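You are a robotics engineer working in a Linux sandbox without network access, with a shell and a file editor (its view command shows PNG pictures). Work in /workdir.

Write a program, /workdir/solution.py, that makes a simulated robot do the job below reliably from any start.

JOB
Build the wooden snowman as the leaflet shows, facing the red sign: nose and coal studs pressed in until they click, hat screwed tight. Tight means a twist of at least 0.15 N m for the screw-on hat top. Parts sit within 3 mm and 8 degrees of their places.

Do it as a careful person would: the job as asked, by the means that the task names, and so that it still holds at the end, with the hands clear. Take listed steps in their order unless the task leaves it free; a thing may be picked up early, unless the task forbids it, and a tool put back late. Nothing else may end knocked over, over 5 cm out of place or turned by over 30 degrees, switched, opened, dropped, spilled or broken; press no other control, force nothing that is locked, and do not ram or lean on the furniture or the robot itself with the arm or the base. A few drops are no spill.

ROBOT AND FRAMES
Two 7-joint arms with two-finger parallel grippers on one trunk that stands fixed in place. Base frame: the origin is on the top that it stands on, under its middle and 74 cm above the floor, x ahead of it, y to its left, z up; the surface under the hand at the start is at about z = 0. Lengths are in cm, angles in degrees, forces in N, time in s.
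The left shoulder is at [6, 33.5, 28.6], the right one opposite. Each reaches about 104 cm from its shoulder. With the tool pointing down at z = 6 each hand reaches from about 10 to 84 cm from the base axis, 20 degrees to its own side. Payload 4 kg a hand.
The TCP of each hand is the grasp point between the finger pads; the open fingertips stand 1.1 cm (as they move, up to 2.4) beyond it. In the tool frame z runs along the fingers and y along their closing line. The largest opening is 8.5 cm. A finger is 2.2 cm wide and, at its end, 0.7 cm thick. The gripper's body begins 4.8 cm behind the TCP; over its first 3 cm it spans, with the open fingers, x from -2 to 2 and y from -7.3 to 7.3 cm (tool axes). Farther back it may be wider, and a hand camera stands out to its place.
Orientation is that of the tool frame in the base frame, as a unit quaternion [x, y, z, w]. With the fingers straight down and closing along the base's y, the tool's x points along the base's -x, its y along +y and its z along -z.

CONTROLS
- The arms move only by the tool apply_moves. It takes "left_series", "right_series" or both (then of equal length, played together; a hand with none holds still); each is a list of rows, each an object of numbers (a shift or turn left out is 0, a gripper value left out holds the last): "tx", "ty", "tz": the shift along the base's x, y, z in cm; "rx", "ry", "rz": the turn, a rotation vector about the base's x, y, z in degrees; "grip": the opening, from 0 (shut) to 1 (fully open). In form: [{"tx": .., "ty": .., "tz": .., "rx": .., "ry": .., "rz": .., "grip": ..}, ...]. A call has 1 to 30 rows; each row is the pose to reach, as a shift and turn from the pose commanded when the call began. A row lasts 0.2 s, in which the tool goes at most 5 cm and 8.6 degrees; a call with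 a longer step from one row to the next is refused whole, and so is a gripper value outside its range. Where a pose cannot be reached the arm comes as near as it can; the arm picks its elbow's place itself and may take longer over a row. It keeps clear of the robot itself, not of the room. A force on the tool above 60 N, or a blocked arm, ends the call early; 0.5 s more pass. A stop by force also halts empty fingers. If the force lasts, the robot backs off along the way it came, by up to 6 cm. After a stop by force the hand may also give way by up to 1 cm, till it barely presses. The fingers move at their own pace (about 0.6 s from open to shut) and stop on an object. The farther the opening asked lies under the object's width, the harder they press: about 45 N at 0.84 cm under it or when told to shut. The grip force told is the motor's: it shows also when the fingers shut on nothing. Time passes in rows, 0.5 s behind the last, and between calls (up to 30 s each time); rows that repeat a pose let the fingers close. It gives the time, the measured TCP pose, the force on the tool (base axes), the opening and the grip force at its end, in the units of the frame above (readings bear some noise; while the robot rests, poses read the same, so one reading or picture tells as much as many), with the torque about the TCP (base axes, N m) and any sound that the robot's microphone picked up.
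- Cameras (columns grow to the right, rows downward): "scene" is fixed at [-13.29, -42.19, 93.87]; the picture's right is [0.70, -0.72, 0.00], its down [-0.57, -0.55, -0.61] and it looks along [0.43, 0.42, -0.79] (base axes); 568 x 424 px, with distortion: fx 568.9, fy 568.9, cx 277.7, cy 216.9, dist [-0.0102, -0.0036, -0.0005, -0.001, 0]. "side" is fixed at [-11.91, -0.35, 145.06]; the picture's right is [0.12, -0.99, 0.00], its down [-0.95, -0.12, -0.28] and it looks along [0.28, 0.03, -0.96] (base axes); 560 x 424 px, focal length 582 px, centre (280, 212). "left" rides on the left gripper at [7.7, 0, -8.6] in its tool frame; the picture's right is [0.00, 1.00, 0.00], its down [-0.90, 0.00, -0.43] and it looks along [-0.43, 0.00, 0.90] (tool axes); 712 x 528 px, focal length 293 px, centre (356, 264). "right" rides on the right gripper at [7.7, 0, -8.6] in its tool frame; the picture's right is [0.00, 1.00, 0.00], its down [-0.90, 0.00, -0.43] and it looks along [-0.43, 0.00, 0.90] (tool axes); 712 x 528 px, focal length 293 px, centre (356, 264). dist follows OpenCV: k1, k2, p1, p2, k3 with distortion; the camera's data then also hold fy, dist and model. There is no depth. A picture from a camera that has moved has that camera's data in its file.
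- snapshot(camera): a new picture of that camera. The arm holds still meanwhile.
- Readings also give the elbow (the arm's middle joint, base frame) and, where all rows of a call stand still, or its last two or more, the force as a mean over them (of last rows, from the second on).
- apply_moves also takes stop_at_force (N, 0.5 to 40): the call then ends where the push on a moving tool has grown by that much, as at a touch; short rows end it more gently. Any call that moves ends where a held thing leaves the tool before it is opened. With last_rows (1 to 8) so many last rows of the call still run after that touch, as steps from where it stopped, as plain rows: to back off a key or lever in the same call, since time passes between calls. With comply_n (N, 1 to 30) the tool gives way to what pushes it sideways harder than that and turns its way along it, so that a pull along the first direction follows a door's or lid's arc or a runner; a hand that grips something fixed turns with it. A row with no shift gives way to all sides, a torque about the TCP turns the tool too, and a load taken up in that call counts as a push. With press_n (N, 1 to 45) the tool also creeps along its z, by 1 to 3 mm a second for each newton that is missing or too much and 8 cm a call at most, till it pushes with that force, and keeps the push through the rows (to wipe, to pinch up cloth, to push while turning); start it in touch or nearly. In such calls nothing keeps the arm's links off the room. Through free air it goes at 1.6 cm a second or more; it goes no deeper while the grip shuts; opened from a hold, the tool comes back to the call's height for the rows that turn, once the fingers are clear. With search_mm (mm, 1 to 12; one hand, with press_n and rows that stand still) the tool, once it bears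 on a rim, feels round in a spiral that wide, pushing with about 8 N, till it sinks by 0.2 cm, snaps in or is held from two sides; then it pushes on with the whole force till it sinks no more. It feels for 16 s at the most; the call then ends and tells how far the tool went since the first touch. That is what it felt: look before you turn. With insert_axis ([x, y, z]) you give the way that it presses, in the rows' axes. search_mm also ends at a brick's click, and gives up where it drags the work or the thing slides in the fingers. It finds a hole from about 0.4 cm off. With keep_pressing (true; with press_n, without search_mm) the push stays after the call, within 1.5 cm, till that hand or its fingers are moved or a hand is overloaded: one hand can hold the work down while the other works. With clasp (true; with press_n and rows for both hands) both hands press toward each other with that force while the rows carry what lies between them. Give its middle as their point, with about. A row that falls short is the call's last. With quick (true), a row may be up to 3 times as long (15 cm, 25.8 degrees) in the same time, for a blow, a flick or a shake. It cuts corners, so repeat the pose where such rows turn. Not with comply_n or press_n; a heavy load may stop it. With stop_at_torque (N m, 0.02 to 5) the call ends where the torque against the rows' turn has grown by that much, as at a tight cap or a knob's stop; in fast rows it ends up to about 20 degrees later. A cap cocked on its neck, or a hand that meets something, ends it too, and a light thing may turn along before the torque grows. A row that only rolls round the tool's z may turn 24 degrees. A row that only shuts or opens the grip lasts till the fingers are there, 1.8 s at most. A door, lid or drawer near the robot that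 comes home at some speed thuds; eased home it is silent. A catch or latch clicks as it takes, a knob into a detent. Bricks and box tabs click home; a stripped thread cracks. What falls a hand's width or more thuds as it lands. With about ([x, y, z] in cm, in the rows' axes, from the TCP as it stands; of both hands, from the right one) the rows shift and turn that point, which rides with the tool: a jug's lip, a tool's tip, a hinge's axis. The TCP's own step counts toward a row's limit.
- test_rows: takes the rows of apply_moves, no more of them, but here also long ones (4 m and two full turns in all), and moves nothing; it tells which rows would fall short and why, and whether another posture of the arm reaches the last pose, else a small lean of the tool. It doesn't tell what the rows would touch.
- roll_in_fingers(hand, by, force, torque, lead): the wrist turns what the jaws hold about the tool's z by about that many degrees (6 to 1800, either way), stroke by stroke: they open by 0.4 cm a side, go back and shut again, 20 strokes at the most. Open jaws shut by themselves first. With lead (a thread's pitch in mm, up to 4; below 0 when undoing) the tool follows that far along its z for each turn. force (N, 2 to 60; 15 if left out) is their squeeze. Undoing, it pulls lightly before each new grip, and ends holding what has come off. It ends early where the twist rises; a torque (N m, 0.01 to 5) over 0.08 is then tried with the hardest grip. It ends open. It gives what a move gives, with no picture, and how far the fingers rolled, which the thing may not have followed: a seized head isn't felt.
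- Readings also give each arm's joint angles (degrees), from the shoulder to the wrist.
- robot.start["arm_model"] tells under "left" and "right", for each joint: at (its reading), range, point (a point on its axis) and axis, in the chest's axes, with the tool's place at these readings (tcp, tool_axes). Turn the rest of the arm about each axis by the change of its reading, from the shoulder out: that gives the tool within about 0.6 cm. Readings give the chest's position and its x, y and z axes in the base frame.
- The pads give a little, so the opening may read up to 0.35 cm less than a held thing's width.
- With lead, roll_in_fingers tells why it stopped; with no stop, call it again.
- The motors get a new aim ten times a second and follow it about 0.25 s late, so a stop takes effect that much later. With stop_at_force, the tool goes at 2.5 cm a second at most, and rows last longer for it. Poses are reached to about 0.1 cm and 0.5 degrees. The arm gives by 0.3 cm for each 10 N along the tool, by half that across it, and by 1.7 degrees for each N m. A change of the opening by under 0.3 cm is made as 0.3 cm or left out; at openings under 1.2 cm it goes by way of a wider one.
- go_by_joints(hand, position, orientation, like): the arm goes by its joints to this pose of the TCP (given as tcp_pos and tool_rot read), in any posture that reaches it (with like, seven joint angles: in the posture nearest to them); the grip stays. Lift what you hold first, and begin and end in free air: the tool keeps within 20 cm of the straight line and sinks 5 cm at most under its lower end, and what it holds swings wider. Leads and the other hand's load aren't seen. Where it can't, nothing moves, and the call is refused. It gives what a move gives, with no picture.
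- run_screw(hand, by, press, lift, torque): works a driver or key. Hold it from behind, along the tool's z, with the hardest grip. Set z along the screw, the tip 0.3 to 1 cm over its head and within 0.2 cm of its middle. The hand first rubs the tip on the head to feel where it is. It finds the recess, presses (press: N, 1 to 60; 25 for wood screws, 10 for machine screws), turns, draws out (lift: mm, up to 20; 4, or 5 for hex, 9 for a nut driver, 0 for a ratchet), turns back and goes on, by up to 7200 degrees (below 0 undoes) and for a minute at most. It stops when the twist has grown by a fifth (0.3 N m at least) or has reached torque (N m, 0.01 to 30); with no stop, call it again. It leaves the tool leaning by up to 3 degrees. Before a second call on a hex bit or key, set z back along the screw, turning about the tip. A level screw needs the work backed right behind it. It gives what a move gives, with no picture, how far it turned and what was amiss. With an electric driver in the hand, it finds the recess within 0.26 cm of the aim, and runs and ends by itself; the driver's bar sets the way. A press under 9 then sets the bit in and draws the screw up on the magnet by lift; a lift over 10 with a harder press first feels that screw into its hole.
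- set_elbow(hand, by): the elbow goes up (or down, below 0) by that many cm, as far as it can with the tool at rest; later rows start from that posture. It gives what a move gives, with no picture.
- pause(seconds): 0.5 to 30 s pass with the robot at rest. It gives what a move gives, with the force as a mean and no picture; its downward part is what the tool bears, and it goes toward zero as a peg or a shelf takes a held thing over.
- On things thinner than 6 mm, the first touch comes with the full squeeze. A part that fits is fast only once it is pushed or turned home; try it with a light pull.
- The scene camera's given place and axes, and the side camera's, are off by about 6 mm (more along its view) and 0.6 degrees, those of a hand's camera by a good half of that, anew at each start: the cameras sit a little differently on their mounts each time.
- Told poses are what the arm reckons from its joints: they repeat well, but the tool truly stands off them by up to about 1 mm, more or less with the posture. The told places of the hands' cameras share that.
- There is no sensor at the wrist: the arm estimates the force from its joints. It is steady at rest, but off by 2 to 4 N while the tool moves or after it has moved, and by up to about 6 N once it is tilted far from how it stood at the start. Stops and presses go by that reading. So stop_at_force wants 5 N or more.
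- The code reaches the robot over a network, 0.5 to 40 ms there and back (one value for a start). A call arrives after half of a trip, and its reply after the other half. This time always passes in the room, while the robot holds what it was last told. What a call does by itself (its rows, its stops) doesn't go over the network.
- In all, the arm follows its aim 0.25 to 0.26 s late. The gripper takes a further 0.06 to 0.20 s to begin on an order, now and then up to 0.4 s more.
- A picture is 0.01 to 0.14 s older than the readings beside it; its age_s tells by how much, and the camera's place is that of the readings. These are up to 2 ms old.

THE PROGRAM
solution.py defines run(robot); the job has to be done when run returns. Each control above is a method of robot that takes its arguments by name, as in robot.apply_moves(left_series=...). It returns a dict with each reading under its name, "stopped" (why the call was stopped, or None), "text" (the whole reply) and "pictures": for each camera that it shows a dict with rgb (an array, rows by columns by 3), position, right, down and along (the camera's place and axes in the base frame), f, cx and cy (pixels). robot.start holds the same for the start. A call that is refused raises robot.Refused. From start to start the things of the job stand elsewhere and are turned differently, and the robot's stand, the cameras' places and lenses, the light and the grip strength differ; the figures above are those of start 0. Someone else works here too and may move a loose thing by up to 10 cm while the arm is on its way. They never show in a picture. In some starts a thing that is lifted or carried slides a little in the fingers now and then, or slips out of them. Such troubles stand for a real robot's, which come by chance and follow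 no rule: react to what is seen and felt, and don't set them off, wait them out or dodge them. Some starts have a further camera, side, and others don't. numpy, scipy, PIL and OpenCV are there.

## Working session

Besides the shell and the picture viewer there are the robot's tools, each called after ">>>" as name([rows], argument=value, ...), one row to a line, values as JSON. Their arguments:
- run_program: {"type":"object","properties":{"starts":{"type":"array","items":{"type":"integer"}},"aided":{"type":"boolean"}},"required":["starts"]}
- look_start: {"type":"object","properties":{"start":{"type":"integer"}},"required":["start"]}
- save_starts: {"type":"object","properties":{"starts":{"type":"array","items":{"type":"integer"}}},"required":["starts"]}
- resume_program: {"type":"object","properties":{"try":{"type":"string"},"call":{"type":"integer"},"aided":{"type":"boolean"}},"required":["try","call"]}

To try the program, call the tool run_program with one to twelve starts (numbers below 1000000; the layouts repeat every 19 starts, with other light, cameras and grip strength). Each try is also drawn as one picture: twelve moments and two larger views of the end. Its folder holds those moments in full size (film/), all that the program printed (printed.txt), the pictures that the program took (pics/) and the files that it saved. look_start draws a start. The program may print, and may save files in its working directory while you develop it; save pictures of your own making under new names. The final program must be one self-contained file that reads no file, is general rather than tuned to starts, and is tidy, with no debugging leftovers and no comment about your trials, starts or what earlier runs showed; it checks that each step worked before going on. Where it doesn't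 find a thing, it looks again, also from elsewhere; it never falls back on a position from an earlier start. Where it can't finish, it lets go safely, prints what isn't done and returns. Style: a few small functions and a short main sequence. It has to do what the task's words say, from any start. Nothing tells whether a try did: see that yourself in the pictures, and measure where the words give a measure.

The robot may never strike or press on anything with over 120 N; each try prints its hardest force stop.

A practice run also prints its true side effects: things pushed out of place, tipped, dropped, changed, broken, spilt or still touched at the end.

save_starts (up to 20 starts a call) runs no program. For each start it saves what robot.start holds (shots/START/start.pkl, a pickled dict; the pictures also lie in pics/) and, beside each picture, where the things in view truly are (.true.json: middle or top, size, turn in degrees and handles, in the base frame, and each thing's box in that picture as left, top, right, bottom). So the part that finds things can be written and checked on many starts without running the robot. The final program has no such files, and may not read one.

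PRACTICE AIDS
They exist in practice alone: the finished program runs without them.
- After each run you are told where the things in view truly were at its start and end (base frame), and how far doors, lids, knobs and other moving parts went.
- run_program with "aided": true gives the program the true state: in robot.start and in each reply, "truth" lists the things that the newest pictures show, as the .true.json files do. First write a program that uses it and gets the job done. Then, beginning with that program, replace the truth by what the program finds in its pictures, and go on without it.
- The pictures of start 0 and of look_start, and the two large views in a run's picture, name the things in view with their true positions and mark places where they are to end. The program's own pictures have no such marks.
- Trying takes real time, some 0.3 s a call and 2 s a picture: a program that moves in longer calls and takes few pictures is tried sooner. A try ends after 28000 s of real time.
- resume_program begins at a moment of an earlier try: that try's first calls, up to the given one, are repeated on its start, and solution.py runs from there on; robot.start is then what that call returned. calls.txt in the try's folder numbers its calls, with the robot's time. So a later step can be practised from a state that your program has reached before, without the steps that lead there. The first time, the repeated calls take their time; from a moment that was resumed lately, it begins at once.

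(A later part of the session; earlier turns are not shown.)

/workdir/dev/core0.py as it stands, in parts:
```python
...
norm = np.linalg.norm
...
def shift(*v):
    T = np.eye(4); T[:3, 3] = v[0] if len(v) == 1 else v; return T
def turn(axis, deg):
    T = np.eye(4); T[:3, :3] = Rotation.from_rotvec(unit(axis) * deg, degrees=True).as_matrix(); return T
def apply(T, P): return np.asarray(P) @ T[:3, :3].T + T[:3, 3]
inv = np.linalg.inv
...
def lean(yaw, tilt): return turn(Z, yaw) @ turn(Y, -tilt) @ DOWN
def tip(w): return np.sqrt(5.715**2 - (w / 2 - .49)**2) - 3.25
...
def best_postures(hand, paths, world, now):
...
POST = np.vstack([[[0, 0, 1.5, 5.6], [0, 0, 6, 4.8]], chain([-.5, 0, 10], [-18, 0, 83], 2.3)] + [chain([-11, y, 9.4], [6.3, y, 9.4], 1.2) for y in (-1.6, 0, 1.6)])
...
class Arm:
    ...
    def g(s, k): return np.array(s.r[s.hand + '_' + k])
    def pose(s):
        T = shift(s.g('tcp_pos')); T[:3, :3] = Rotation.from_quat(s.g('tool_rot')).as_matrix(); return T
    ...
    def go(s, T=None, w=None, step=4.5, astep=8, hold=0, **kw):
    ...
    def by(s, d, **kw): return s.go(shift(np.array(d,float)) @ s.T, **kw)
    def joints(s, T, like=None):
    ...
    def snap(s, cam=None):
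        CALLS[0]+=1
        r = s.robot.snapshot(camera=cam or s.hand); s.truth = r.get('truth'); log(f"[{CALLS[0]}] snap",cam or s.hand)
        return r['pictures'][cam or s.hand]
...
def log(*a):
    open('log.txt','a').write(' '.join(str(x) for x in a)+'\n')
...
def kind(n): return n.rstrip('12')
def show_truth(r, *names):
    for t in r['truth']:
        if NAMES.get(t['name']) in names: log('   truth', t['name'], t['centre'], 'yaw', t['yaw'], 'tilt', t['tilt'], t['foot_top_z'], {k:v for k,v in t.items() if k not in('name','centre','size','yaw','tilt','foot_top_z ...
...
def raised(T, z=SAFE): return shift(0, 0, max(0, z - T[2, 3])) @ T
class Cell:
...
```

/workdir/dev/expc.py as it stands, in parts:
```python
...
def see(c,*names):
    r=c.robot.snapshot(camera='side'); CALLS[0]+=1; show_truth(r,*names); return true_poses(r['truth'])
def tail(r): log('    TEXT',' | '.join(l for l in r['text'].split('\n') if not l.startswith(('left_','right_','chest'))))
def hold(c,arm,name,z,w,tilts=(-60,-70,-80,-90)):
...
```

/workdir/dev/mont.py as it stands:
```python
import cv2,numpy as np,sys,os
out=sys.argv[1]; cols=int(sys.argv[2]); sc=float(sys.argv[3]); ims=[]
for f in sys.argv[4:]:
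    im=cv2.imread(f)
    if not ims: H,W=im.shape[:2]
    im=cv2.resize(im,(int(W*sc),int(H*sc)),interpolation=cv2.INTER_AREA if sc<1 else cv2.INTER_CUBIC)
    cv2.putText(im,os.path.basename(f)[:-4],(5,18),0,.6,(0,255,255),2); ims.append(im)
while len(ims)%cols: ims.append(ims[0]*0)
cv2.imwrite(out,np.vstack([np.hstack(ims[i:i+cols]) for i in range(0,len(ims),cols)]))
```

>>> resume_program(try="010_start18", call=100, aided=true)

```text
start 18: the program ran to its end; ended at 309 s after 61 calls; force stops 0; side effects: none; picture: runs/014_start18/film.png
truly, at the start (base frame, cm): snowman stand middle [24.8, 15.2, 9.3], turned -7.0 degrees; big snowball middle [25.8, 30.4, 2.7], turned -41.0 degrees; middle snowball middle [34.6, 45.2, 2.3], turned -139.0 degrees; snowman head middle [37.7, 24.4, 1.9], turned -88.0 degrees; knitted scarf ring middle [40.9, 34.3, 0.5], turned 34.0 degrees; top hat brim middle [23.2, -5.2, 0.6], turned -97.0 degrees; twig arm middle [37.6, -4.5, 3.5], turned -1.0 degrees; twig arm middle [37.5, -9.5, 3.5], turned -1.0 degrees; little fir tree middle [24.9, -18.4, 3.6], turned 52.0 degrees; toy broom middle [37.4, -20.5, 4.8], turned -91.0 degrees; screw-on hat top middle [46.6, -10.8, 1.2], turned -78.0 degrees; carrot nose middle [11.8, -0.2, 0.6], turned -37.0 degrees; coal stud middle [27.4, 3.3, 0.7], turned 78.0 degrees; coal stud middle [43.4, 12.7, 0.7], turned 47.0 degrees; snowman leaflet middle [57.6, 14.5, 13.3], turned -94.0 degrees; peg board middle [34.7, -12.5, 0.9], turned -91.0 degrees
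truly, at the end (base frame, cm): snowman stand middle [25.1, 15.3, 9.3], turned -5.0 degrees; big snowball middle [25.1, 15.3, 4.5], turned -6.0 degrees; middle snowball middle [25.1, 15.3, 9.5], turned -8.0 degrees; snowman head middle [25.1, 15.3, 14.5], turned -25.0 degrees; knitted scarf ring middle [25.1, 15.3, 12.2], turned -23.0 degrees; top hat brim middle [45.7, 22.8, 0.6], turned -57.0 degrees; twig arm middle [37.6, -4.5, 3.5], turned -1.0 degrees; twig arm middle [37.5, -9.5, 3.5], turned -1.0 degrees; little fir tree middle [24.9, -18.4, 3.6], turned 52.0 degrees; toy broom middle [37.4, -20.5, 4.8], turned -91.0 degrees; screw-on hat top middle [25.1, 15.3, 19.3], turned -101.0 degrees; carrot nose middle [11.8, -0.2, 0.6], turned -37.0 degrees; coal stud middle [26.4, 10.2, 2.4], turned 31.0 degrees; coal stud middle [22.4, 7.6, 0.7], turned -143.0 degrees; peg board middle [34.7, -12.5, 0.9], turned -91.0 degrees; snowman leaflet middle [57.6, 14.5, 13.3], turned -94.0 degrees
```

```bash
cd /workdir; cut -c1-300 runs/014_start18/log.txt | tail -n +9 | grep -v "43.4, 12.7"; python dev/mont.py dev/m.png 3 .75 $(ls runs/014_start18/pics/*_right.png | tail -n +2)
```

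```text
[6] go r [27.1   2.15 32.02] d [-0.06 -0.03  0.02] F [0.2 0.5 0. ] T [-0.19  0.17  0.03] w 2.96 0.0 [  83   15   32   89   -8   79 -153]  
[7] go r [27.15  2.17  7.58] d [-0.01 -0.01 -0.03] F [-1.6 -0.5  1. ] T [ 0.    0.03 -0.01] w 2.96 0.0 [  76   34   25  112  -22   38 -140]  
[8] go r [27.14  2.17  2.58] d [-0.02 -0.01 -0.03] F [-1.1  0.3  2. ] T [-0.16 -0.05  0.  ] w 2.96 0.1 [  73   40   21  114  -26   30 -136]  
[9] snap right
[10] go r [27.14  2.16  2.59] d [-0.02 -0.02 -0.02] F [-1.2  0.3  2.1] T [-0.11 -0.05  0.04] w 1.36 40.1 [  73   40   21  114  -26   30 -136]  
[11] go r [27.15  2.23  4.6 ] d [-0.01  0.05 -0.01] F [-1.6  0.5 -0.2] T [-0.21 -0.09 -0.01] w 1.36 40.1 [  75   37   23  114  -25   34 -137]  
[12] snap right
   truth coal stud [27.4, 3.4, 2.7] yaw 164.0 tilt 90 [2.0, 3.4] 
hold -70 [1.89]
[13] joints like [-39  16   0 131 137 -94 -23] l [25.66 21.97 31.99] d [-0.02 -0.01 -0.01] F [ 0.5 -0.7 -0.6] T [ 0.07 -0.01 -0.13] w 3.72 0.1 [-39  16   0 131 137 -94 -23]  
[14] go l [25.75 22.    4.71] d [ 0.07  0.02 -0.05] F [ 2.1  3.2 -1. ] T [-0.22  0.01 -0.24] w 7.33 0.0 [-40  67  -2 132 128 -57  15]  
    TEXT t: 262.8 | left joints allow a turn about the tool's z of: [210.0, -220.0]
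[15] go l [25.09 15.98  4.81] d [-0.07 -0.03  0.05] F [2.2 1.7 0.9] T [-0.02  0.11 -0.38] w 7.33 0.1 [-37  71  -9 138 114 -48  23]  
    TEXT t: 264.3 | left joints allow a turn about the tool's z of: [220.0, -210.0]
[16] go l [25.14 16.01  4.74] d [-0.02  0.   -0.02] F [0.8 0.8 2. ] T [ 0.16  0.   -0.19] w 5.71 40.0 [-37  71  -9 138 114 -48  23]  
[17] snap left
   truth snowman stand [25.1, 15.3, 9.3] yaw -5.0 tilt 0 [0.0, 18.6] 
   truth big snowball [25.1, 15.3, 4.5] yaw -6.0 tilt 90 [1.8, 7.2] 
[19] go r [24.93  5.    5.29] d [ 2.01 -2.49 -0.56] F [-0.4  0.9 -0.2] T [-0.47 -0.14  0.01] w 1.36 40.0 [ 110   45   44  116  -15   27 -162]  {'right hand out of reach, approached as far as the arm can': "row 4 (row 4: the arm would meet the robot's body; short by 1.0 cm and 7.0 degrees)"}
[20] snap right
[21] go r [24.93  4.99  5.3 ] d [ 1.61 -5.17 -0.65] F [-0.2  0.8 -0.4] T [-0.4  -0.16  0.  ] w 1.36 39.9 [ 110   45   44  116  -15   27 -162]  {'right hand out of reach, approached as far as the arm can': "row 1 (row 1: the arm would meet the robot's body; short by 1.8 cm and 7.0 degrees)"}
[22] snap right
   truth big snowball [25.1, 15.3, 4.5] yaw -6.0 tilt 90 [1.8, 7.2] 
   truth coal stud [25.8, 6.0, 3.5] yaw 172.0 tilt 90 [2.6, 4.5] 
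[23] go r [25.14  8.8   5.16] d [ 0.21  3.81 -0.14] F [-1.4 -0.9 -1. ] T [-0.19 -0.25  0.12] w 1.36 39.8 [ 109   47   41  110   -7   29 -172] stopped in row 2 (right hand): the arm was blocked (hand on something outside); the commanded pose is now the measured one {'the right tool went since the fir
    TEXT t: 272.2 | right joints allow a turn about the tool's z of: [0.0, -360.0] | the right tool went since the first touch: [-0.12, 0.3, -0.08] | stops so far: 1 | stopped in row 2 (right hand): the arm was blocked (hand on something outside); the commanded pose is now the measured one
[[-0.    0.05  1.    4.31]
 [ 0.43  0.9  -0.04  1.63]
 [-0.9   0.43 -0.02  1.68]
 [ 0.    0.    0.    1.  ]]
[24] snap right
   truth snowman stand [25.1, 15.3, 9.3] yaw -5.0 tilt 0 [0.0, 18.7] 
   truth big snowball [25.1, 15.3, 4.5] yaw -6.0 tilt 90 [1.8, 7.2] 
   truth coal stud [26.1, 9.9, 3.5] yaw 174.0 tilt 91 [2.5, 4.4] 
[25] go r [25.15  8.82  5.17] d [0.01 0.02 0.01] F [-0.7 -1.  -0.5] T [-0.05 -0.19  0.21] w 2.45 0.1 [ 109   47   41  110   -7   29 -172]  {'stops so far': 1}
[26] go r [24.72  4.91  5.25] d [-0.    0.09  0.09] F [-1.  -0.4  0.5] T [-0.11 -0.1   0.14] w 2.45 0.0 [ 112   45   44  118  -10   24 -167]  {'stops so far': 1}
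[27] snap right
   truth snowman stand [25.1, 15.3, 9.3] yaw -5.0 tilt 0 [0.0, 18.6] 
   truth big snowball [25.1, 15.3, 4.5] yaw -6.0 tilt 90 [1.8, 7.2] 
   truth coal stud [26.3, 9.9, 2.5] yaw -9.0 tilt 90 [1.6, 3.4] 
[28] go l [25.17 16.03  4.77] d [0.01 0.02 0.01] F [1.1 0.9 1.3] T [ 0.03 -0.04 -0.22] w 7.36 0.1 [-37  70  -9 138 114 -48  23]  {'stops so far': 1}
[29] go l [25.66 22.03  4.85] d [-0.02  0.05  0.09] F [ 1.3  2.7 -0.4] T [-0.11 -0.01  0.02] w 7.36 0.1 [-41  67  -2 132 128 -56  15]  {'stops so far': 1}
[30] go l [25.61 21.97 32.08] d [-0.07 -0.01  0.08] F [ 0.   3.3 -0.2] T [-0.09 -0.11 -0.08] w 7.36 0.0 [-40  16  -1 131 138 -94 -23]  {'stops so far': 1}
[31] go r [24.76  4.82 32.01] d [ 0.04 -0.    0.01] F [-2.   0.8 -0.6] T [-0.39 -0.43  0.02] w 2.45 0.1 [ 134   25   76   96   -1   67 -160]  {'stops so far': 1}
   truth snowman stand [25.1, 15.3, 9.3] yaw -5.0 tilt 0 [0.0, 18.6] 
   truth big snowball [25.1, 15.3, 4.5] yaw -6.0 tilt 90 [1.8, 7.2] 
   truth coal stud [26.3, 9.9, 2.5] yaw -9.0 tilt 90 [1.6, 3.4] 
[33] go r [42.66 11.89 31.97] d [ 0.04  0.03 -0.03] F [-0.7 -0.6 -0.3] T [-0.02  0.02  0.03] w 3.04 0.0 [  71   45   58   49  -38  100 -164]  {'stops so far': 1}
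[34] go r [42.68 11.89  7.67] d [0.06 0.03 0.06] F [-0.3 -2.8  1.9] T [0.15 0.09 0.11] w 3.04 0.1 [  76   58   53   76  -47   69 -153]  {'stops so far': 1}
[35] go r [42.67 11.87  2.64] d [0.05 0.01 0.03] F [-1.7 -0.6  2. ] T [-0.07 -0.19 -0.02] w 3.04 0.3 [  75   62   50   78  -49   64 -151]  {'stops so far': 1}
[36] snap right
[37] go r [42.66 11.87  2.63] d [0.04 0.01 0.02] F [-1.6 -0.5  2. ] T [-0.09 -0.17 -0.03] w 1.36 39.7 [  75   62   50   78  -49   64 -151]  {'stops so far': 1}
[38] go r [42.66 11.87  4.64] d [0.04 0.01 0.03] F [-0.6  0.1 -0.1] T [-0.11 -0.03 -0.03] w 1.36 39.8 [  75   60   51   77  -48   65 -152]  {'stops so far': 1}
[39] snap right
   truth coal stud [26.3, 9.9, 2.5] yaw -9.0 tilt 90 [1.6, 3.4] 
[40] go r [42.65 11.91 12.68] d [0.03 0.05 0.07] F [ 0.3 -0.7 -0.6] T [0.05 0.24 0.09] w 1.36 40.3 [  76   54   54   73  -43   74 -155]  {'stops so far': 1}
[41] go r [24.01  3.24 14.02] d [-0.03  0.04  0.11] F [-0.1  0.   1.6] T [-0.17  0.17  0.04] w 1.36 39.9 [  99   32   52  110  -31   54 -127]  {'stops so far': 1}
hold -70 [1.86]
hold -80 [2.89]
hold -90 [2.6]
[42] joints like [-41  26   0 133 137 -96 -15] l [25.74 22.19 32.01] d [0.04 0.01 0.01] F [ 1.1  1.9 -0.2] T [-0.07 -0.08 -0.04] w 7.36 0.1 [-42  26  -1 133 137 -96 -15]  {'stops so far': 1}
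[43] go l [25.74 22.13  9.62] d [ 0.04 -0.05  0.01] F [0.8 2.6 1.3] T [ 0.05 -0.01  0.2 ] w 6.48 0.0 [-42  67   0 130 133 -68  12]  {'stops so far': 1}
    TEXT t: 292.8 | left joints allow a turn about the tool's z of: [210.0, -220.0] | stops so far: 1
[44] go l [25.11 16.2   9.6 ] d [-0.07 -0.   -0.01] F [1.6 1.4 1.2] T [ 0.14  0.02 -0.22] w 6.48 0.0 [-38  70  -6 136 122 -60  19]  {'stops so far': 1}
    TEXT t: 294.3 | left joints allow a turn about the tool's z of: [220.0, -220.0] | stops so far: 1
[45] go l [25.12 16.22  9.6 ] d [-0.06  0.02 -0.01] F [1.3 1.8 1.6] T [ 0.17  0.02 -0.19] w 4.96 40.4 [-38  70  -6 136 122 -60  19]  {'stops so far': 1}
[46] snap left
   truth snowman stand [25.1, 15.3, 9.3] yaw -5.0 tilt 0 [0.0, 18.6] 
   truth middle snowball [25.1, 15.3, 9.5] yaw -8.0 tilt 90 [7.2, 11.7] 
[48] go r [23.23  5.68 12.21] d [ 0.83 -2.32  1.8 ] F [ 0.3  0.5 -0.2] T [-0.34  0.08  0.13] w 1.36 40.0 [ 122   40   53  114   -3   36 -172]  {'right hand out of reach, approached as far as the arm can': "row 5 (row 5: the arm would meet the robot's body; short by 0.8 cm and 8.0 degrees)", 'stops s
[49] snap right
[50] go r [23.21  5.65 12.19] d [ 0.31 -5.01  1.68] F [0.5 1.1 0. ] T [-0.45  0.15 -0.06] w 1.36 39.3 [ 122   41   53  113   -3   37 -172]  {'right hand out of reach, approached as far as the arm can': "row 1 (row 1: the arm would meet the robot's body; short by 1.3 cm and 8.0 degrees)", 'stops so f
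[51] snap right
   truth middle snowball [25.1, 15.3, 9.5] yaw -8.0 tilt 90 [7.2, 11.7] 
   truth coal stud [26.3, 9.9, 2.5] yaw -9.0 tilt 90 [1.6, 3.4] 
   truth coal stud [24.3, 6.6, 10.5] yaw 173.0 tilt 89 [9.6, 11.5] 
[52] go r [23.63  7.39 12.5 ] d [0.42 1.74 0.31] F [-8.5  2.  -7.9] T [-0.48 -1.05 -0.06] w 1.36 39.8 [ 121   41   53  110   -6   39 -169] stopped in row 2 (right hand): the arm was blocked (forearm on the robot's body); the commanded pose is now the measured one {'the right forearm leant on somethi
    TEXT t: 301.7 | right joints allow a turn about the tool's z of: [0.0, -360.0] | the right forearm leant on something, up to 66 N | hardest press of base, trunk or arm so far: 63 N | stops so far: 2 | stopped in row 2 (right hand): the arm was blocked (forearm on the robot's body); the commanded
[[-0.01 -0.01  1.    5.87]
 [ 0.48  0.88  0.02  0.53]
 [-0.88  0.48 -0.    3.62]
 [ 0.    0.    0.    1.  ]]
[53] snap right
   truth snowman stand [25.1, 15.3, 9.3] yaw -5.0 tilt 0 [0.0, 18.6] 
   truth middle snowball [25.1, 15.3, 9.5] yaw -8.0 tilt 90 [7.2, 11.7] 
   truth coal stud [26.3, 9.9, 2.5] yaw -9.0 tilt 90 [1.6, 3.4] 
   truth coal stud [24.6, 8.3, 10.8] yaw 173.0 tilt 90 [9.8, 11.7] 
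[54] go r [24.31  7.16 12.96] d [ 0.68 -0.23  0.46] F [-0.2  0.9  0. ] T [-0.32 -0.14 -0.11] w 2.45 0.1 [ 121   41   54  110   -6   38 -170]  {'the right forearm leant on something, up to 47 N': '', 'hardest press of base, trunk or arm so far': '63 N', 'stops so far': 2}
[55] go r [23.32  3.35 12.73] d [ 0.25 -0.08  0.23] F [0.3 0.7 1.2] T [-0.24  0.13  0.13] w 2.45 0.0 [ 127   41   61  118  -11   35 -163]  {'hardest press of base, trunk or arm so far': '63 N', 'stops so far': 2}
[56] snap right
   truth snowman stand [25.1, 15.3, 9.3] yaw -5.0 tilt 0 [0.0, 18.6] 
   truth middle snowball [25.1, 15.3, 9.5] yaw -8.0 tilt 90 [7.2, 11.7] 
   truth coal stud [26.4, 10.2, 2.4] yaw 31.0 tilt 65 [1.2, 3.7] 
   truth coal stud [22.4, 7.6, 0.7] yaw -143.0 tilt 90 [-0.3, 1.7] 
[57] go l [25.12 16.23  9.6 ] d [-0.06  0.03 -0.01] F [1.4 1.9 1.4] T [ 0.15  0.03 -0.2 ] w 6.48 0.0 [-38  70  -6 136 122 -60  19]  {'hardest press of base, trunk or arm so far': '63 N', 'stops so far': 2}
[58] go l [25.61 22.25  9.64] d [-0.09  0.07  0.03] F [0.8 3.  1.2] T [ 0.16 -0.16  0.08] w 6.48 0.0 [-42  67  -1 130 133 -68  12]  {'hardest press of base, trunk or arm so far': '63 N', 'stops so far': 2}
[59] go l [25.61 22.21 32.06] d [-0.09  0.03  0.06] F [ 1.8  3.5 -0.6] T [-0.15  0.08 -0.07] w 6.48 0.0 [-42  25  -1 133 137 -96 -16]  {'hardest press of base, trunk or arm so far': '63 N', 'stops so far': 2}
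[60] go r [23.29  3.37 32.31] d [ 0.22 -0.06  0.31] F [0.6 1.3 0.6] T [-0.46 -0.03 -0.14] w 2.45 0.0 [ 144   28   86   99   -2   66 -158]  {'hardest press of base, trunk or arm so far': '63 N', 'stops so far': 2}
   truth snowman stand [25.1, 15.3, 9.3] yaw -5.0 tilt 0 [0.0, 18.6] 
   truth middle snowball [25.1, 15.3, 9.5] yaw -8.0 tilt 90 [7.2, 11.7] 
   truth coal stud [26.4, 10.2, 2.4] yaw 31.0 tilt 65 [1.2, 3.7] 
   truth coal stud [22.4, 7.6, 0.7] yaw -143.0 tilt 90 [-0.3, 1.7] 
```

View /workdir/dev/m.png

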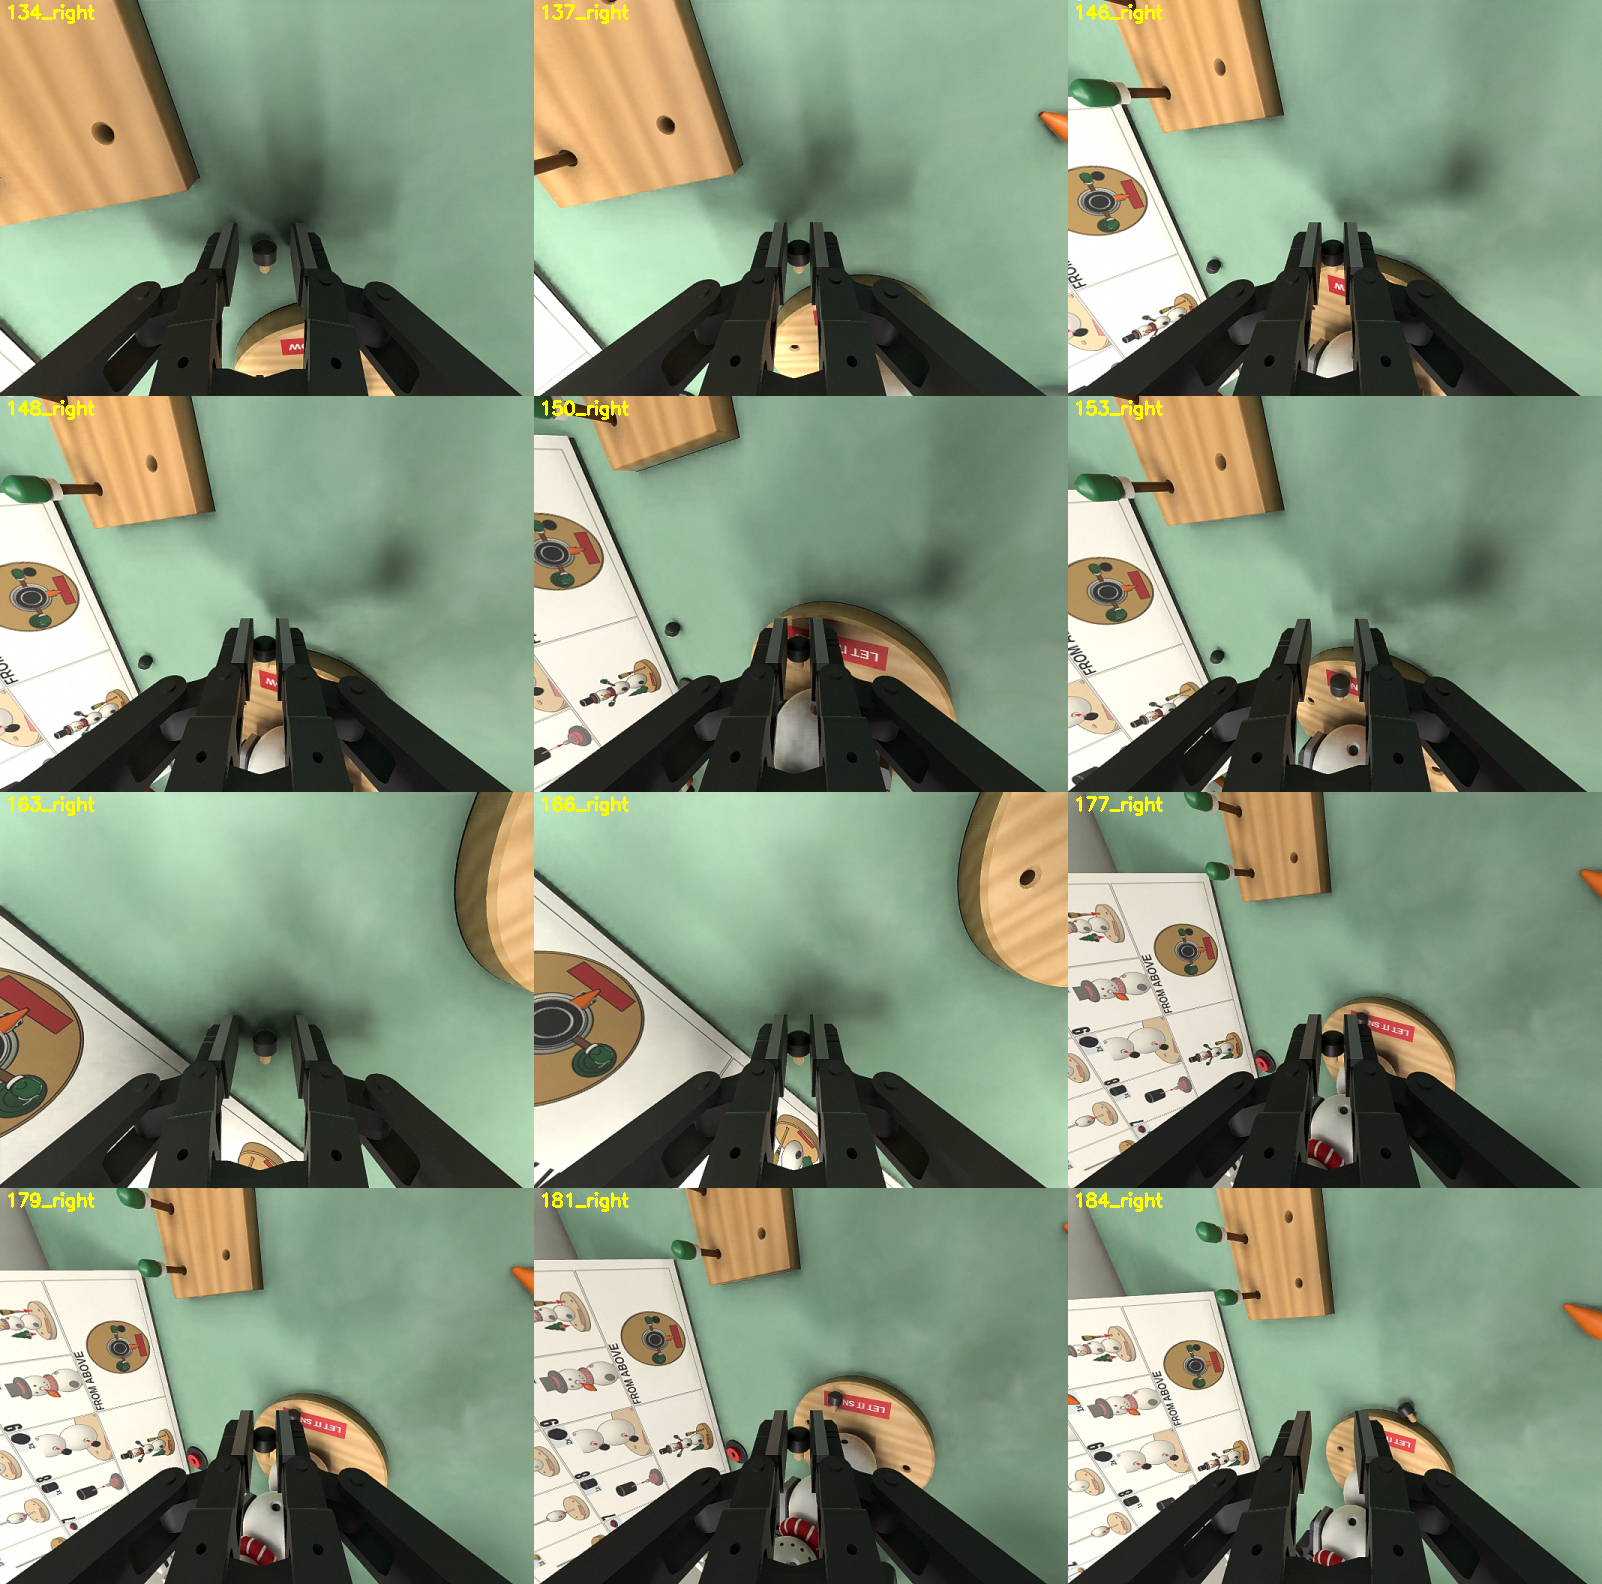

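```bash
cd /workdir/dev; cat > exp6.py <<'E'
def near(P,k,xy): 
    L=[T for n,T in P.items() if kind(n)==k]; return min(L,key=lambda T:norm(T[:2,3]-xy))
def tr(arm,*n): arm.snap(); show_truth({'truth':arm.truth},*n)
def jto(arm,T,*more):
    M,v,Q=best_postures(arm.hand,np.array([[T,T,*more]]),POST,arm.g('joint angles')); log('margin',M); arm.joints(T,Q[0])
def run(robot):
    c=Cell(robot,{}); arm=c.arms['right']; o=c.arms['left']
    arm.by([-.4,.1,0]); arm.by([0,0,-1],step=.2,stop_at_force=6); arm.go(w=4.5); arm.go(raised(arm.T))
    c.poses=see(c,'stand','stud','big'); S=c.poses['stand']; B=c.poses['big']; P0=dict(c.poses)
    for name,R,zc,xy,roll in (('big',2.85,2.7,[27,3],-45),('middle',2.45,2.25,[43,12],-60)):
        P=near(P0,'stud',xy); d=-P[:3,2]; yaw=np.degrees(np.arctan2(d[1],d[0]))
        sh=apply(P,[0,0,1.05]); T=shift(sh+[0,0,-.55])@lean(yaw,0)@shift(1.1,0,-tip(1.4)); G=inv(P)@T
        jto(arm,raised(T),T); arm.go(shift(0,0,5)@T,w=3); arm.go(T,step=1,hold=1); arm.go(w=0); arm.by([0,0,2],step=1)
        B=P0[name]
        def at(gap,off=(0,0)): return B@shift(R+gap,off[0],zc+off[1])@turn(X,roll)@turn(Y,90)@G
        arm.by([0,0,5]); arm.go(shift(0,0,4)@at(5),step=2.5); jto(arm,at(5),at(0))
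        back=hold(c,o,name,P0[name][2,3]+zc,2*R,(-70,) if name=='big' else (-80,))
        B=see(c,name,'stand')[name]; f=B[:3,0]
        arm.go(at(3),step=2); arm.snap(); arm.go(at(.3,(.12,.1)),hold=1); tr(arm,'stud',name)
        if norm(arm.pose()[:3,3]-at(.3)[:3,3])>.5: return
        arm.go(press_n=25,search_mm=3,insert_axis=(-f).tolist(),hold=1); tail(arm.r); log((inv(B)@arm.pose()@inv(G))[:3,3])
        tr(arm,'stud',name,'stand')
        arm.go(w=2.4); arm.by(f*4); tr(arm,'stud',name,'stand')
        if name=='big': o.go(w=2*R+1.6); o.by(back); o.go(raised(o.T))
        arm.go(raised(arm.T))
        P=see(c,'stand','stud',name); c.poses['stand']=P['stand']
    arm.go(S@shift(5,9,14)@lean(-90,45),w=3); arm.snap()
E
cat core0.py expc.py exp6.py > ../solution.py
```

```text
(no output)
```

>>> resume_program(try="010_start18", call=100, aided=true)

```text
start 18: the program ran to its end; ended at 342 s after 60 calls; force stops 0; side effects: sm belly is still touched; picture: runs/015_start18/film.png
truly, at the start (base frame, cm): snowman stand middle [24.8, 15.2, 9.3], turned -7.0 degrees; big snowball middle [25.8, 30.4, 2.7], turned -41.0 degrees; middle snowball middle [34.6, 45.2, 2.3], turned -139.0 degrees; snowman head middle [37.7, 24.4, 1.9], turned -88.0 degrees; knitted scarf ring middle [40.9, 34.3, 0.5], turned 34.0 degrees; top hat brim middle [23.2, -5.2, 0.6], turned -97.0 degrees; twig arm middle [37.6, -4.5, 3.5], turned -1.0 degrees; twig arm middle [37.5, -9.5, 3.5], turned -1.0 degrees; little fir tree middle [24.9, -18.4, 3.6], turned 52.0 degrees; toy broom middle [37.4, -20.5, 4.8], turned -91.0 degrees; screw-on hat top middle [46.6, -10.8, 1.2], turned -78.0 degrees; carrot nose middle [11.8, -0.2, 0.6], turned -37.0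 degrees; coal stud middle [27.4, 3.3, 0.7], turned 78.0 degrees; coal stud middle [43.4, 12.7, 0.7], turned 47.0 degrees; snowman leaflet middle [57.6, 14.5, 13.3], turned -94.0 degrees; peg board middle [34.7, -12.5, 0.9], turned -91.0 degrees
truly, at the end (base frame, cm): snowman stand middle [25.2, 16.4, 9.3], turned -2.0 degrees; big snowball middle [25.2, 16.4, 4.5], turned -2.0 degrees; middle snowball middle [25.2, 16.4, 9.5], turned -4.0 degrees; snowman head middle [25.2, 16.4, 14.5], turned 1.0 degrees; knitted scarf ring middle [25.2, 16.3, 12.2], turned -20.0 degrees; top hat brim middle [45.7, 22.8, 0.6], turned -57.0 degrees; twig arm middle [37.6, -4.5, 3.5], turned -1.0 degrees; twig arm middle [37.5, -9.5, 3.5], turned -1.0 degrees; little fir tree middle [24.9, -18.4, 3.6], turned 52.0 degrees; toy broom middle [37.4, -20.5, 4.8], turned -91.0 degrees; screw-on hat top middle [25.2, 16.4, 19.3], turned -98.0 degrees; carrot nose middle [11.8, -0.2, 0.6], turned -37.0 degrees; coal stud middle [25.1, 13.3, 4.5], turned -3.0 degrees; coal stud middle [25.0, 13.9, 9.5], turned -4.0 degrees; snowman leaflet middle [57.6, 14.5, 13.3], turned -94.0 degrees; peg board middle [34.7, -12.5, 0.9], turned -91.0 degrees
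```

```bash
cd /workdir; cut -c1-330 runs/015_start18/log.txt | tail -n +15 | grep -v "43.4, 12.7" | grep -v -E "go l|snap|hold|TEXT t: [0-9.]* . left"; python dev/mont.py dev/m.png 3 .75 $(ls runs/015_start18/pics/*_right.png | tail -n +2)
```

```text
[11] go r [27.13  2.22  9.65] d [-0.03  0.04  0.04] F [-0.8 -1.1  1. ] T [-0.04  0.04 -0.11] w 1.36 39.6 [  81   33   32  111  -25   43 -137]  
[12] go r [25.4   5.3   9.89] d [0.   0.09 0.04] F [ 0.2 -3.5  0.9] T [ 0.22  0.16 -0.26] w 1.36 39.9 [  49   52   14   85  -40   84 -114]  
margin [30.56]
[13] joints like [  41   56    0   85  -32   76 -118] r [25.42  5.2   5.82] d [ 0.02 -0.01 -0.03] F [-0.9 -3.   1. ] T [ 0.28 -0.03 -0.3 ] w 1.36 39.8 [  41   56    0   85  -32   76 -118]  
[14] joints like [-39  16   0 131 137 -94 -23] l [25.73 21.97 32.01] d [ 0.05 -0.01  0.01] F [1.  1.1 1.7] T [ 0.22  0.05 -0.3 ] w 3.72 0.0 [-37  16   2 131 137 -94 -22]  
   truth snowman stand [25.1, 15.3, 9.3] yaw -5.0 tilt 0 [0.0, 18.6] 
   truth big snowball [25.1, 15.3, 4.5] yaw -6.0 tilt 90 [1.8, 7.2] 
[20] go r [25.61  7.23  5.84] d [ 0.    0.03 -0.01] F [ 0.1 -3.2  0.8] T [ 0.4   0.1  -0.34] w 1.36 39.8 [  43   57    0   81  -33   77 -120]  
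[22] go r [26.02  9.89  5.97] d [0.01 0.01 0.02] F [-1.  -4.1  0.5] T [ 0.38 -0.09 -0.41] w 1.36 40.0 [  44   59    0   76  -33   80 -123]  
   truth big snowball [25.1, 15.3, 4.5] yaw -6.0 tilt 90 [1.8, 7.2] 
   truth coal stud [24.8, 11.2, 4.6] yaw -6.0 tilt 90 [3.7, 5.6] 
[24] go r [26.06 11.25  5.79] d [ 0.05  1.37 -0.16] F [ -6.2 -11.8  11.5] T [ 0.24  0.12 -0.2 ] w 1.36 40.1 [  45   61    0   73  -34   81 -124]  {'the right tool went since the first touch': [-0.01, 0.17, -0.08]}
    TEXT t: 290.2 | right joints allow a turn about the tool's z of: [60.0, -360.0] | the right tool went since the first touch: [-0.01, 0.17, -0.08]
[ 1.79 -0.    2.64]
   truth snowman stand [25.0, 15.5, 9.3] yaw -5.0 tilt 0 [0.0, 18.6] 
   truth big snowball [25.1, 15.5, 4.5] yaw -5.0 tilt 90 [1.8, 7.2] 
   truth coal stud [24.8, 12.6, 4.5] yaw -5.0 tilt 90 [3.5, 5.4] 
[26] go r [26.36 11.39  5.36] d [ 0.3   0.14 -0.43] F [-2.6 -6.2  3.3] T [ 0.2  -0.01 -0.35] w 2.48 0.3 [  45   61    0   73  -34   80 -124]  
[27] go r [25.96  7.51  5.27] d [ 0.32  0.24 -0.52] F [-0.5 -3.5  0. ] T [ 0.27  0.16 -0.34] w 2.45 0.2 [  43   58    1   81  -33   77 -120]  
   truth snowman stand [25.0, 15.4, 9.3] yaw -5.0 tilt 0 [0.0, 18.6] 
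   truth big snowball [25.1, 15.4, 4.5] yaw -6.0 tilt 90 [1.8, 7.2] 
   truth coal stud [24.8, 12.4, 4.5] yaw -7.0 tilt 91 [3.5, 5.5] 
[32] go r [25.93  7.48 31.58] d [ 0.29  0.21 -0.42] F [ 0.  -3.6  0.2] T [ 0.26  0.22 -0.43] w 2.45 0.0 [  43   38    1   67  -33  106 -138]  
   truth snowman stand [25.0, 15.4, 9.3] yaw -5.0 tilt 0 [0.0, 18.6] 
   truth big snowball [25.1, 15.4, 4.5] yaw -6.0 tilt 90 [1.8, 7.2] 
   truth coal stud [24.8, 12.4, 4.5] yaw -7.0 tilt 91 [3.5, 5.5] 
margin [18.17]
[34] joints like [ 31  46 -57  48  38 100 157] r [42.64 11.87 32.01] d [0.02 0.01 0.01] F [ 0.  -1.6  1.1] T [ 0.02  0.03 -0.16] w 2.45 0.1 [ 33  47 -54  46  37  99 158]  
[35] go r [42.6  11.91  7.66] d [-0.02  0.05  0.05] F [-0.9 -0.8  0.8] T [-0.07 -0.06 -0.12] w 3.04 0.1 [ 28  59 -49  73  45  67 147]  
[36] go r [42.6  11.85  2.57] d [-0.02 -0.01 -0.04] F [-0.3 -0.1 -0.2] T [-0.21  0.01 -0.02] w 3.04 0.1 [ 29  63 -47  75  48  62 145]  
[37] go r [42.6  11.85  2.57] d [-0.02 -0.01 -0.04] F [-0.4 -0.1 -0.2] T [-0.21  0.   -0.02] w 1.36 39.3 [ 29  63 -47  75  48  62 145]  
[38] go r [42.62 11.89  4.62] d [0.   0.03 0.01] F [-0.3 -0.2 -0.5] T [-0.22 -0.06  0.04] w 1.36 39.9 [ 28  62 -48  75  47  64 146]  
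[39] go r [42.61 11.88  9.63] d [-0.01  0.02  0.02] F [-0.3 -1.6  0.5] T [ 0.17  0.05 -0.02] w 1.36 39.6 [ 28  58 -50  72  44  69 148]  
[40] go r [25.61  5.55 14.42] d [ 0.04 -0.02  0.01] F [-1.8 -4.4  0. ] T [ 0.43  0.06 -0.58] w 1.36 39.7 [  8  94 -98  75  36  94 176]  
margin [25.22]
refused it found no way there; nothing moved
[42] joints like [-41  26   0 133 137 -96 -15] l [25.61 22.25 31.99] d [ 0.01 -0.03 -0.01] F [ 1.   3.4 -0.2] T [-0.25 -0.02 -0.04] w 7.36 0.0 [-42  25  -1 133 137 -96 -15]  
   truth snowman stand [25.0, 15.4, 9.3] yaw -5.0 tilt 0 [0.0, 18.6] 
   truth middle snowball [25.0, 15.4, 9.5] yaw -7.0 tilt 90 [7.2, 11.7] 
[48] go r [25.67  7.66 10.42] d [-0.05  0.01  0.01] F [-1.8 -4.9  0.9] T [ 0.39  0.02 -0.71] w 1.36 39.5 [  11  101 -101   71   43   96  175]  
[50] go r [26.19 10.33 10.47] d [ 0.03  0.01 -0.04] F [-0.7 -5.4  0.7] T [ 0.11  0.11 -0.56] w 1.36 40.5 [  16  101 -104   65   46   98  175]  
   truth middle snowball [25.0, 15.4, 9.5] yaw -7.0 tilt 90 [7.2, 11.7] 
   truth coal stud [24.8, 12.4, 4.5] yaw -6.0 tilt 91 [3.5, 5.5] 
   truth coal stud [24.7, 11.7, 9.6] yaw -7.0 tilt 90 [8.6, 10.5] 
[52] go r [26.66 12.95 10.45] d [ 0.5   2.63 -0.06] F [-0.1 -5.3  0.6] T [ 0.35  0.17 -0.64] w 1.36 39.7 [  30  104 -122   47   60  117  176] stopped in row 2 (right hand): it sank and bears again, or is held from two sides; the commanded pose is now the measured one {'the right tool went since the first touch': [0.41, 1.35, -0.
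[0.4  0.01 2.16]
   truth snowman stand [25.2, 16.4, 9.3] yaw -2.0 tilt 0 [0.0, 18.6] 
   truth middle snowball [25.2, 16.4, 9.5] yaw -4.0 tilt 90 [7.2, 11.7] 
   truth coal stud [25.1, 13.3, 4.5] yaw -3.0 tilt 91 [3.5, 5.5] 
   truth coal stud [25.0, 13.9, 9.5] yaw -3.0 tilt 89 [8.5, 10.4] 
[54] go r [26.66 12.94 10.45] d [ 0.   -0.01  0.  ] F [ 0.6 -5.3  0.7] T [ 0.17  0.14 -0.66] w 2.45 0.0 [  30  104 -122   47   60  117  176]  
[55] go r [26.13  8.99 10.41] d [-0.04  0.01 -0.04] F [ 0.2 -4.6  1.4] T [ 0.22  0.07 -0.61] w 2.45 0.2 [  22  105 -116   58   54  113  173]  
   truth snowman stand [25.2, 16.4, 9.3] yaw -2.0 tilt 0 [0.0, 18.6] 
   truth middle snowball [25.2, 16.4, 9.5] yaw -4.0 tilt 90 [7.2, 11.7] 
   truth coal stud [25.1, 13.3, 4.5] yaw -3.0 tilt 91 [3.5, 5.5] 
   truth coal stud [25.0, 13.9, 9.5] yaw -4.0 tilt 90 [8.5, 10.4] 
[57] go r [26.18  8.95 32.03] d [ 0.01 -0.03  0.03] F [-0.6 -4.7  0. ] T [ 0.28  0.3  -0.61] w 2.45 0.0 [  24   82 -112   49   32  118  165]  
   truth snowman stand [25.2, 16.4, 9.3] yaw -2.0 tilt 0 [0.0, 18.6] 
   truth middle snowball [25.2, 16.4, 9.5] yaw -4.0 tilt 90 [7.2, 11.7] 
   truth coal stud [25.1, 13.3, 4.5] yaw -3.0 tilt 91 [3.5, 5.5] 
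   truth coal stud [25.0, 13.9, 9.5] yaw -4.0 tilt 90 [8.5, 10.4] 
[59] go r [26.74  8.97 30.22] d [-6.89 -0.56 16.22] F [-0.9 -4.7 -0.7] T [ 0.26  0.1  -0.64] w 3.04 0.0 [  24   82 -110   49   33  118  175]  {'right hand out of reach, approached as far as the arm can': 'row 2 (row 2: joint 6, 7 at its end (1 is at the shoulder); short by 1.5 cm and 7.0 degrees)'}
```

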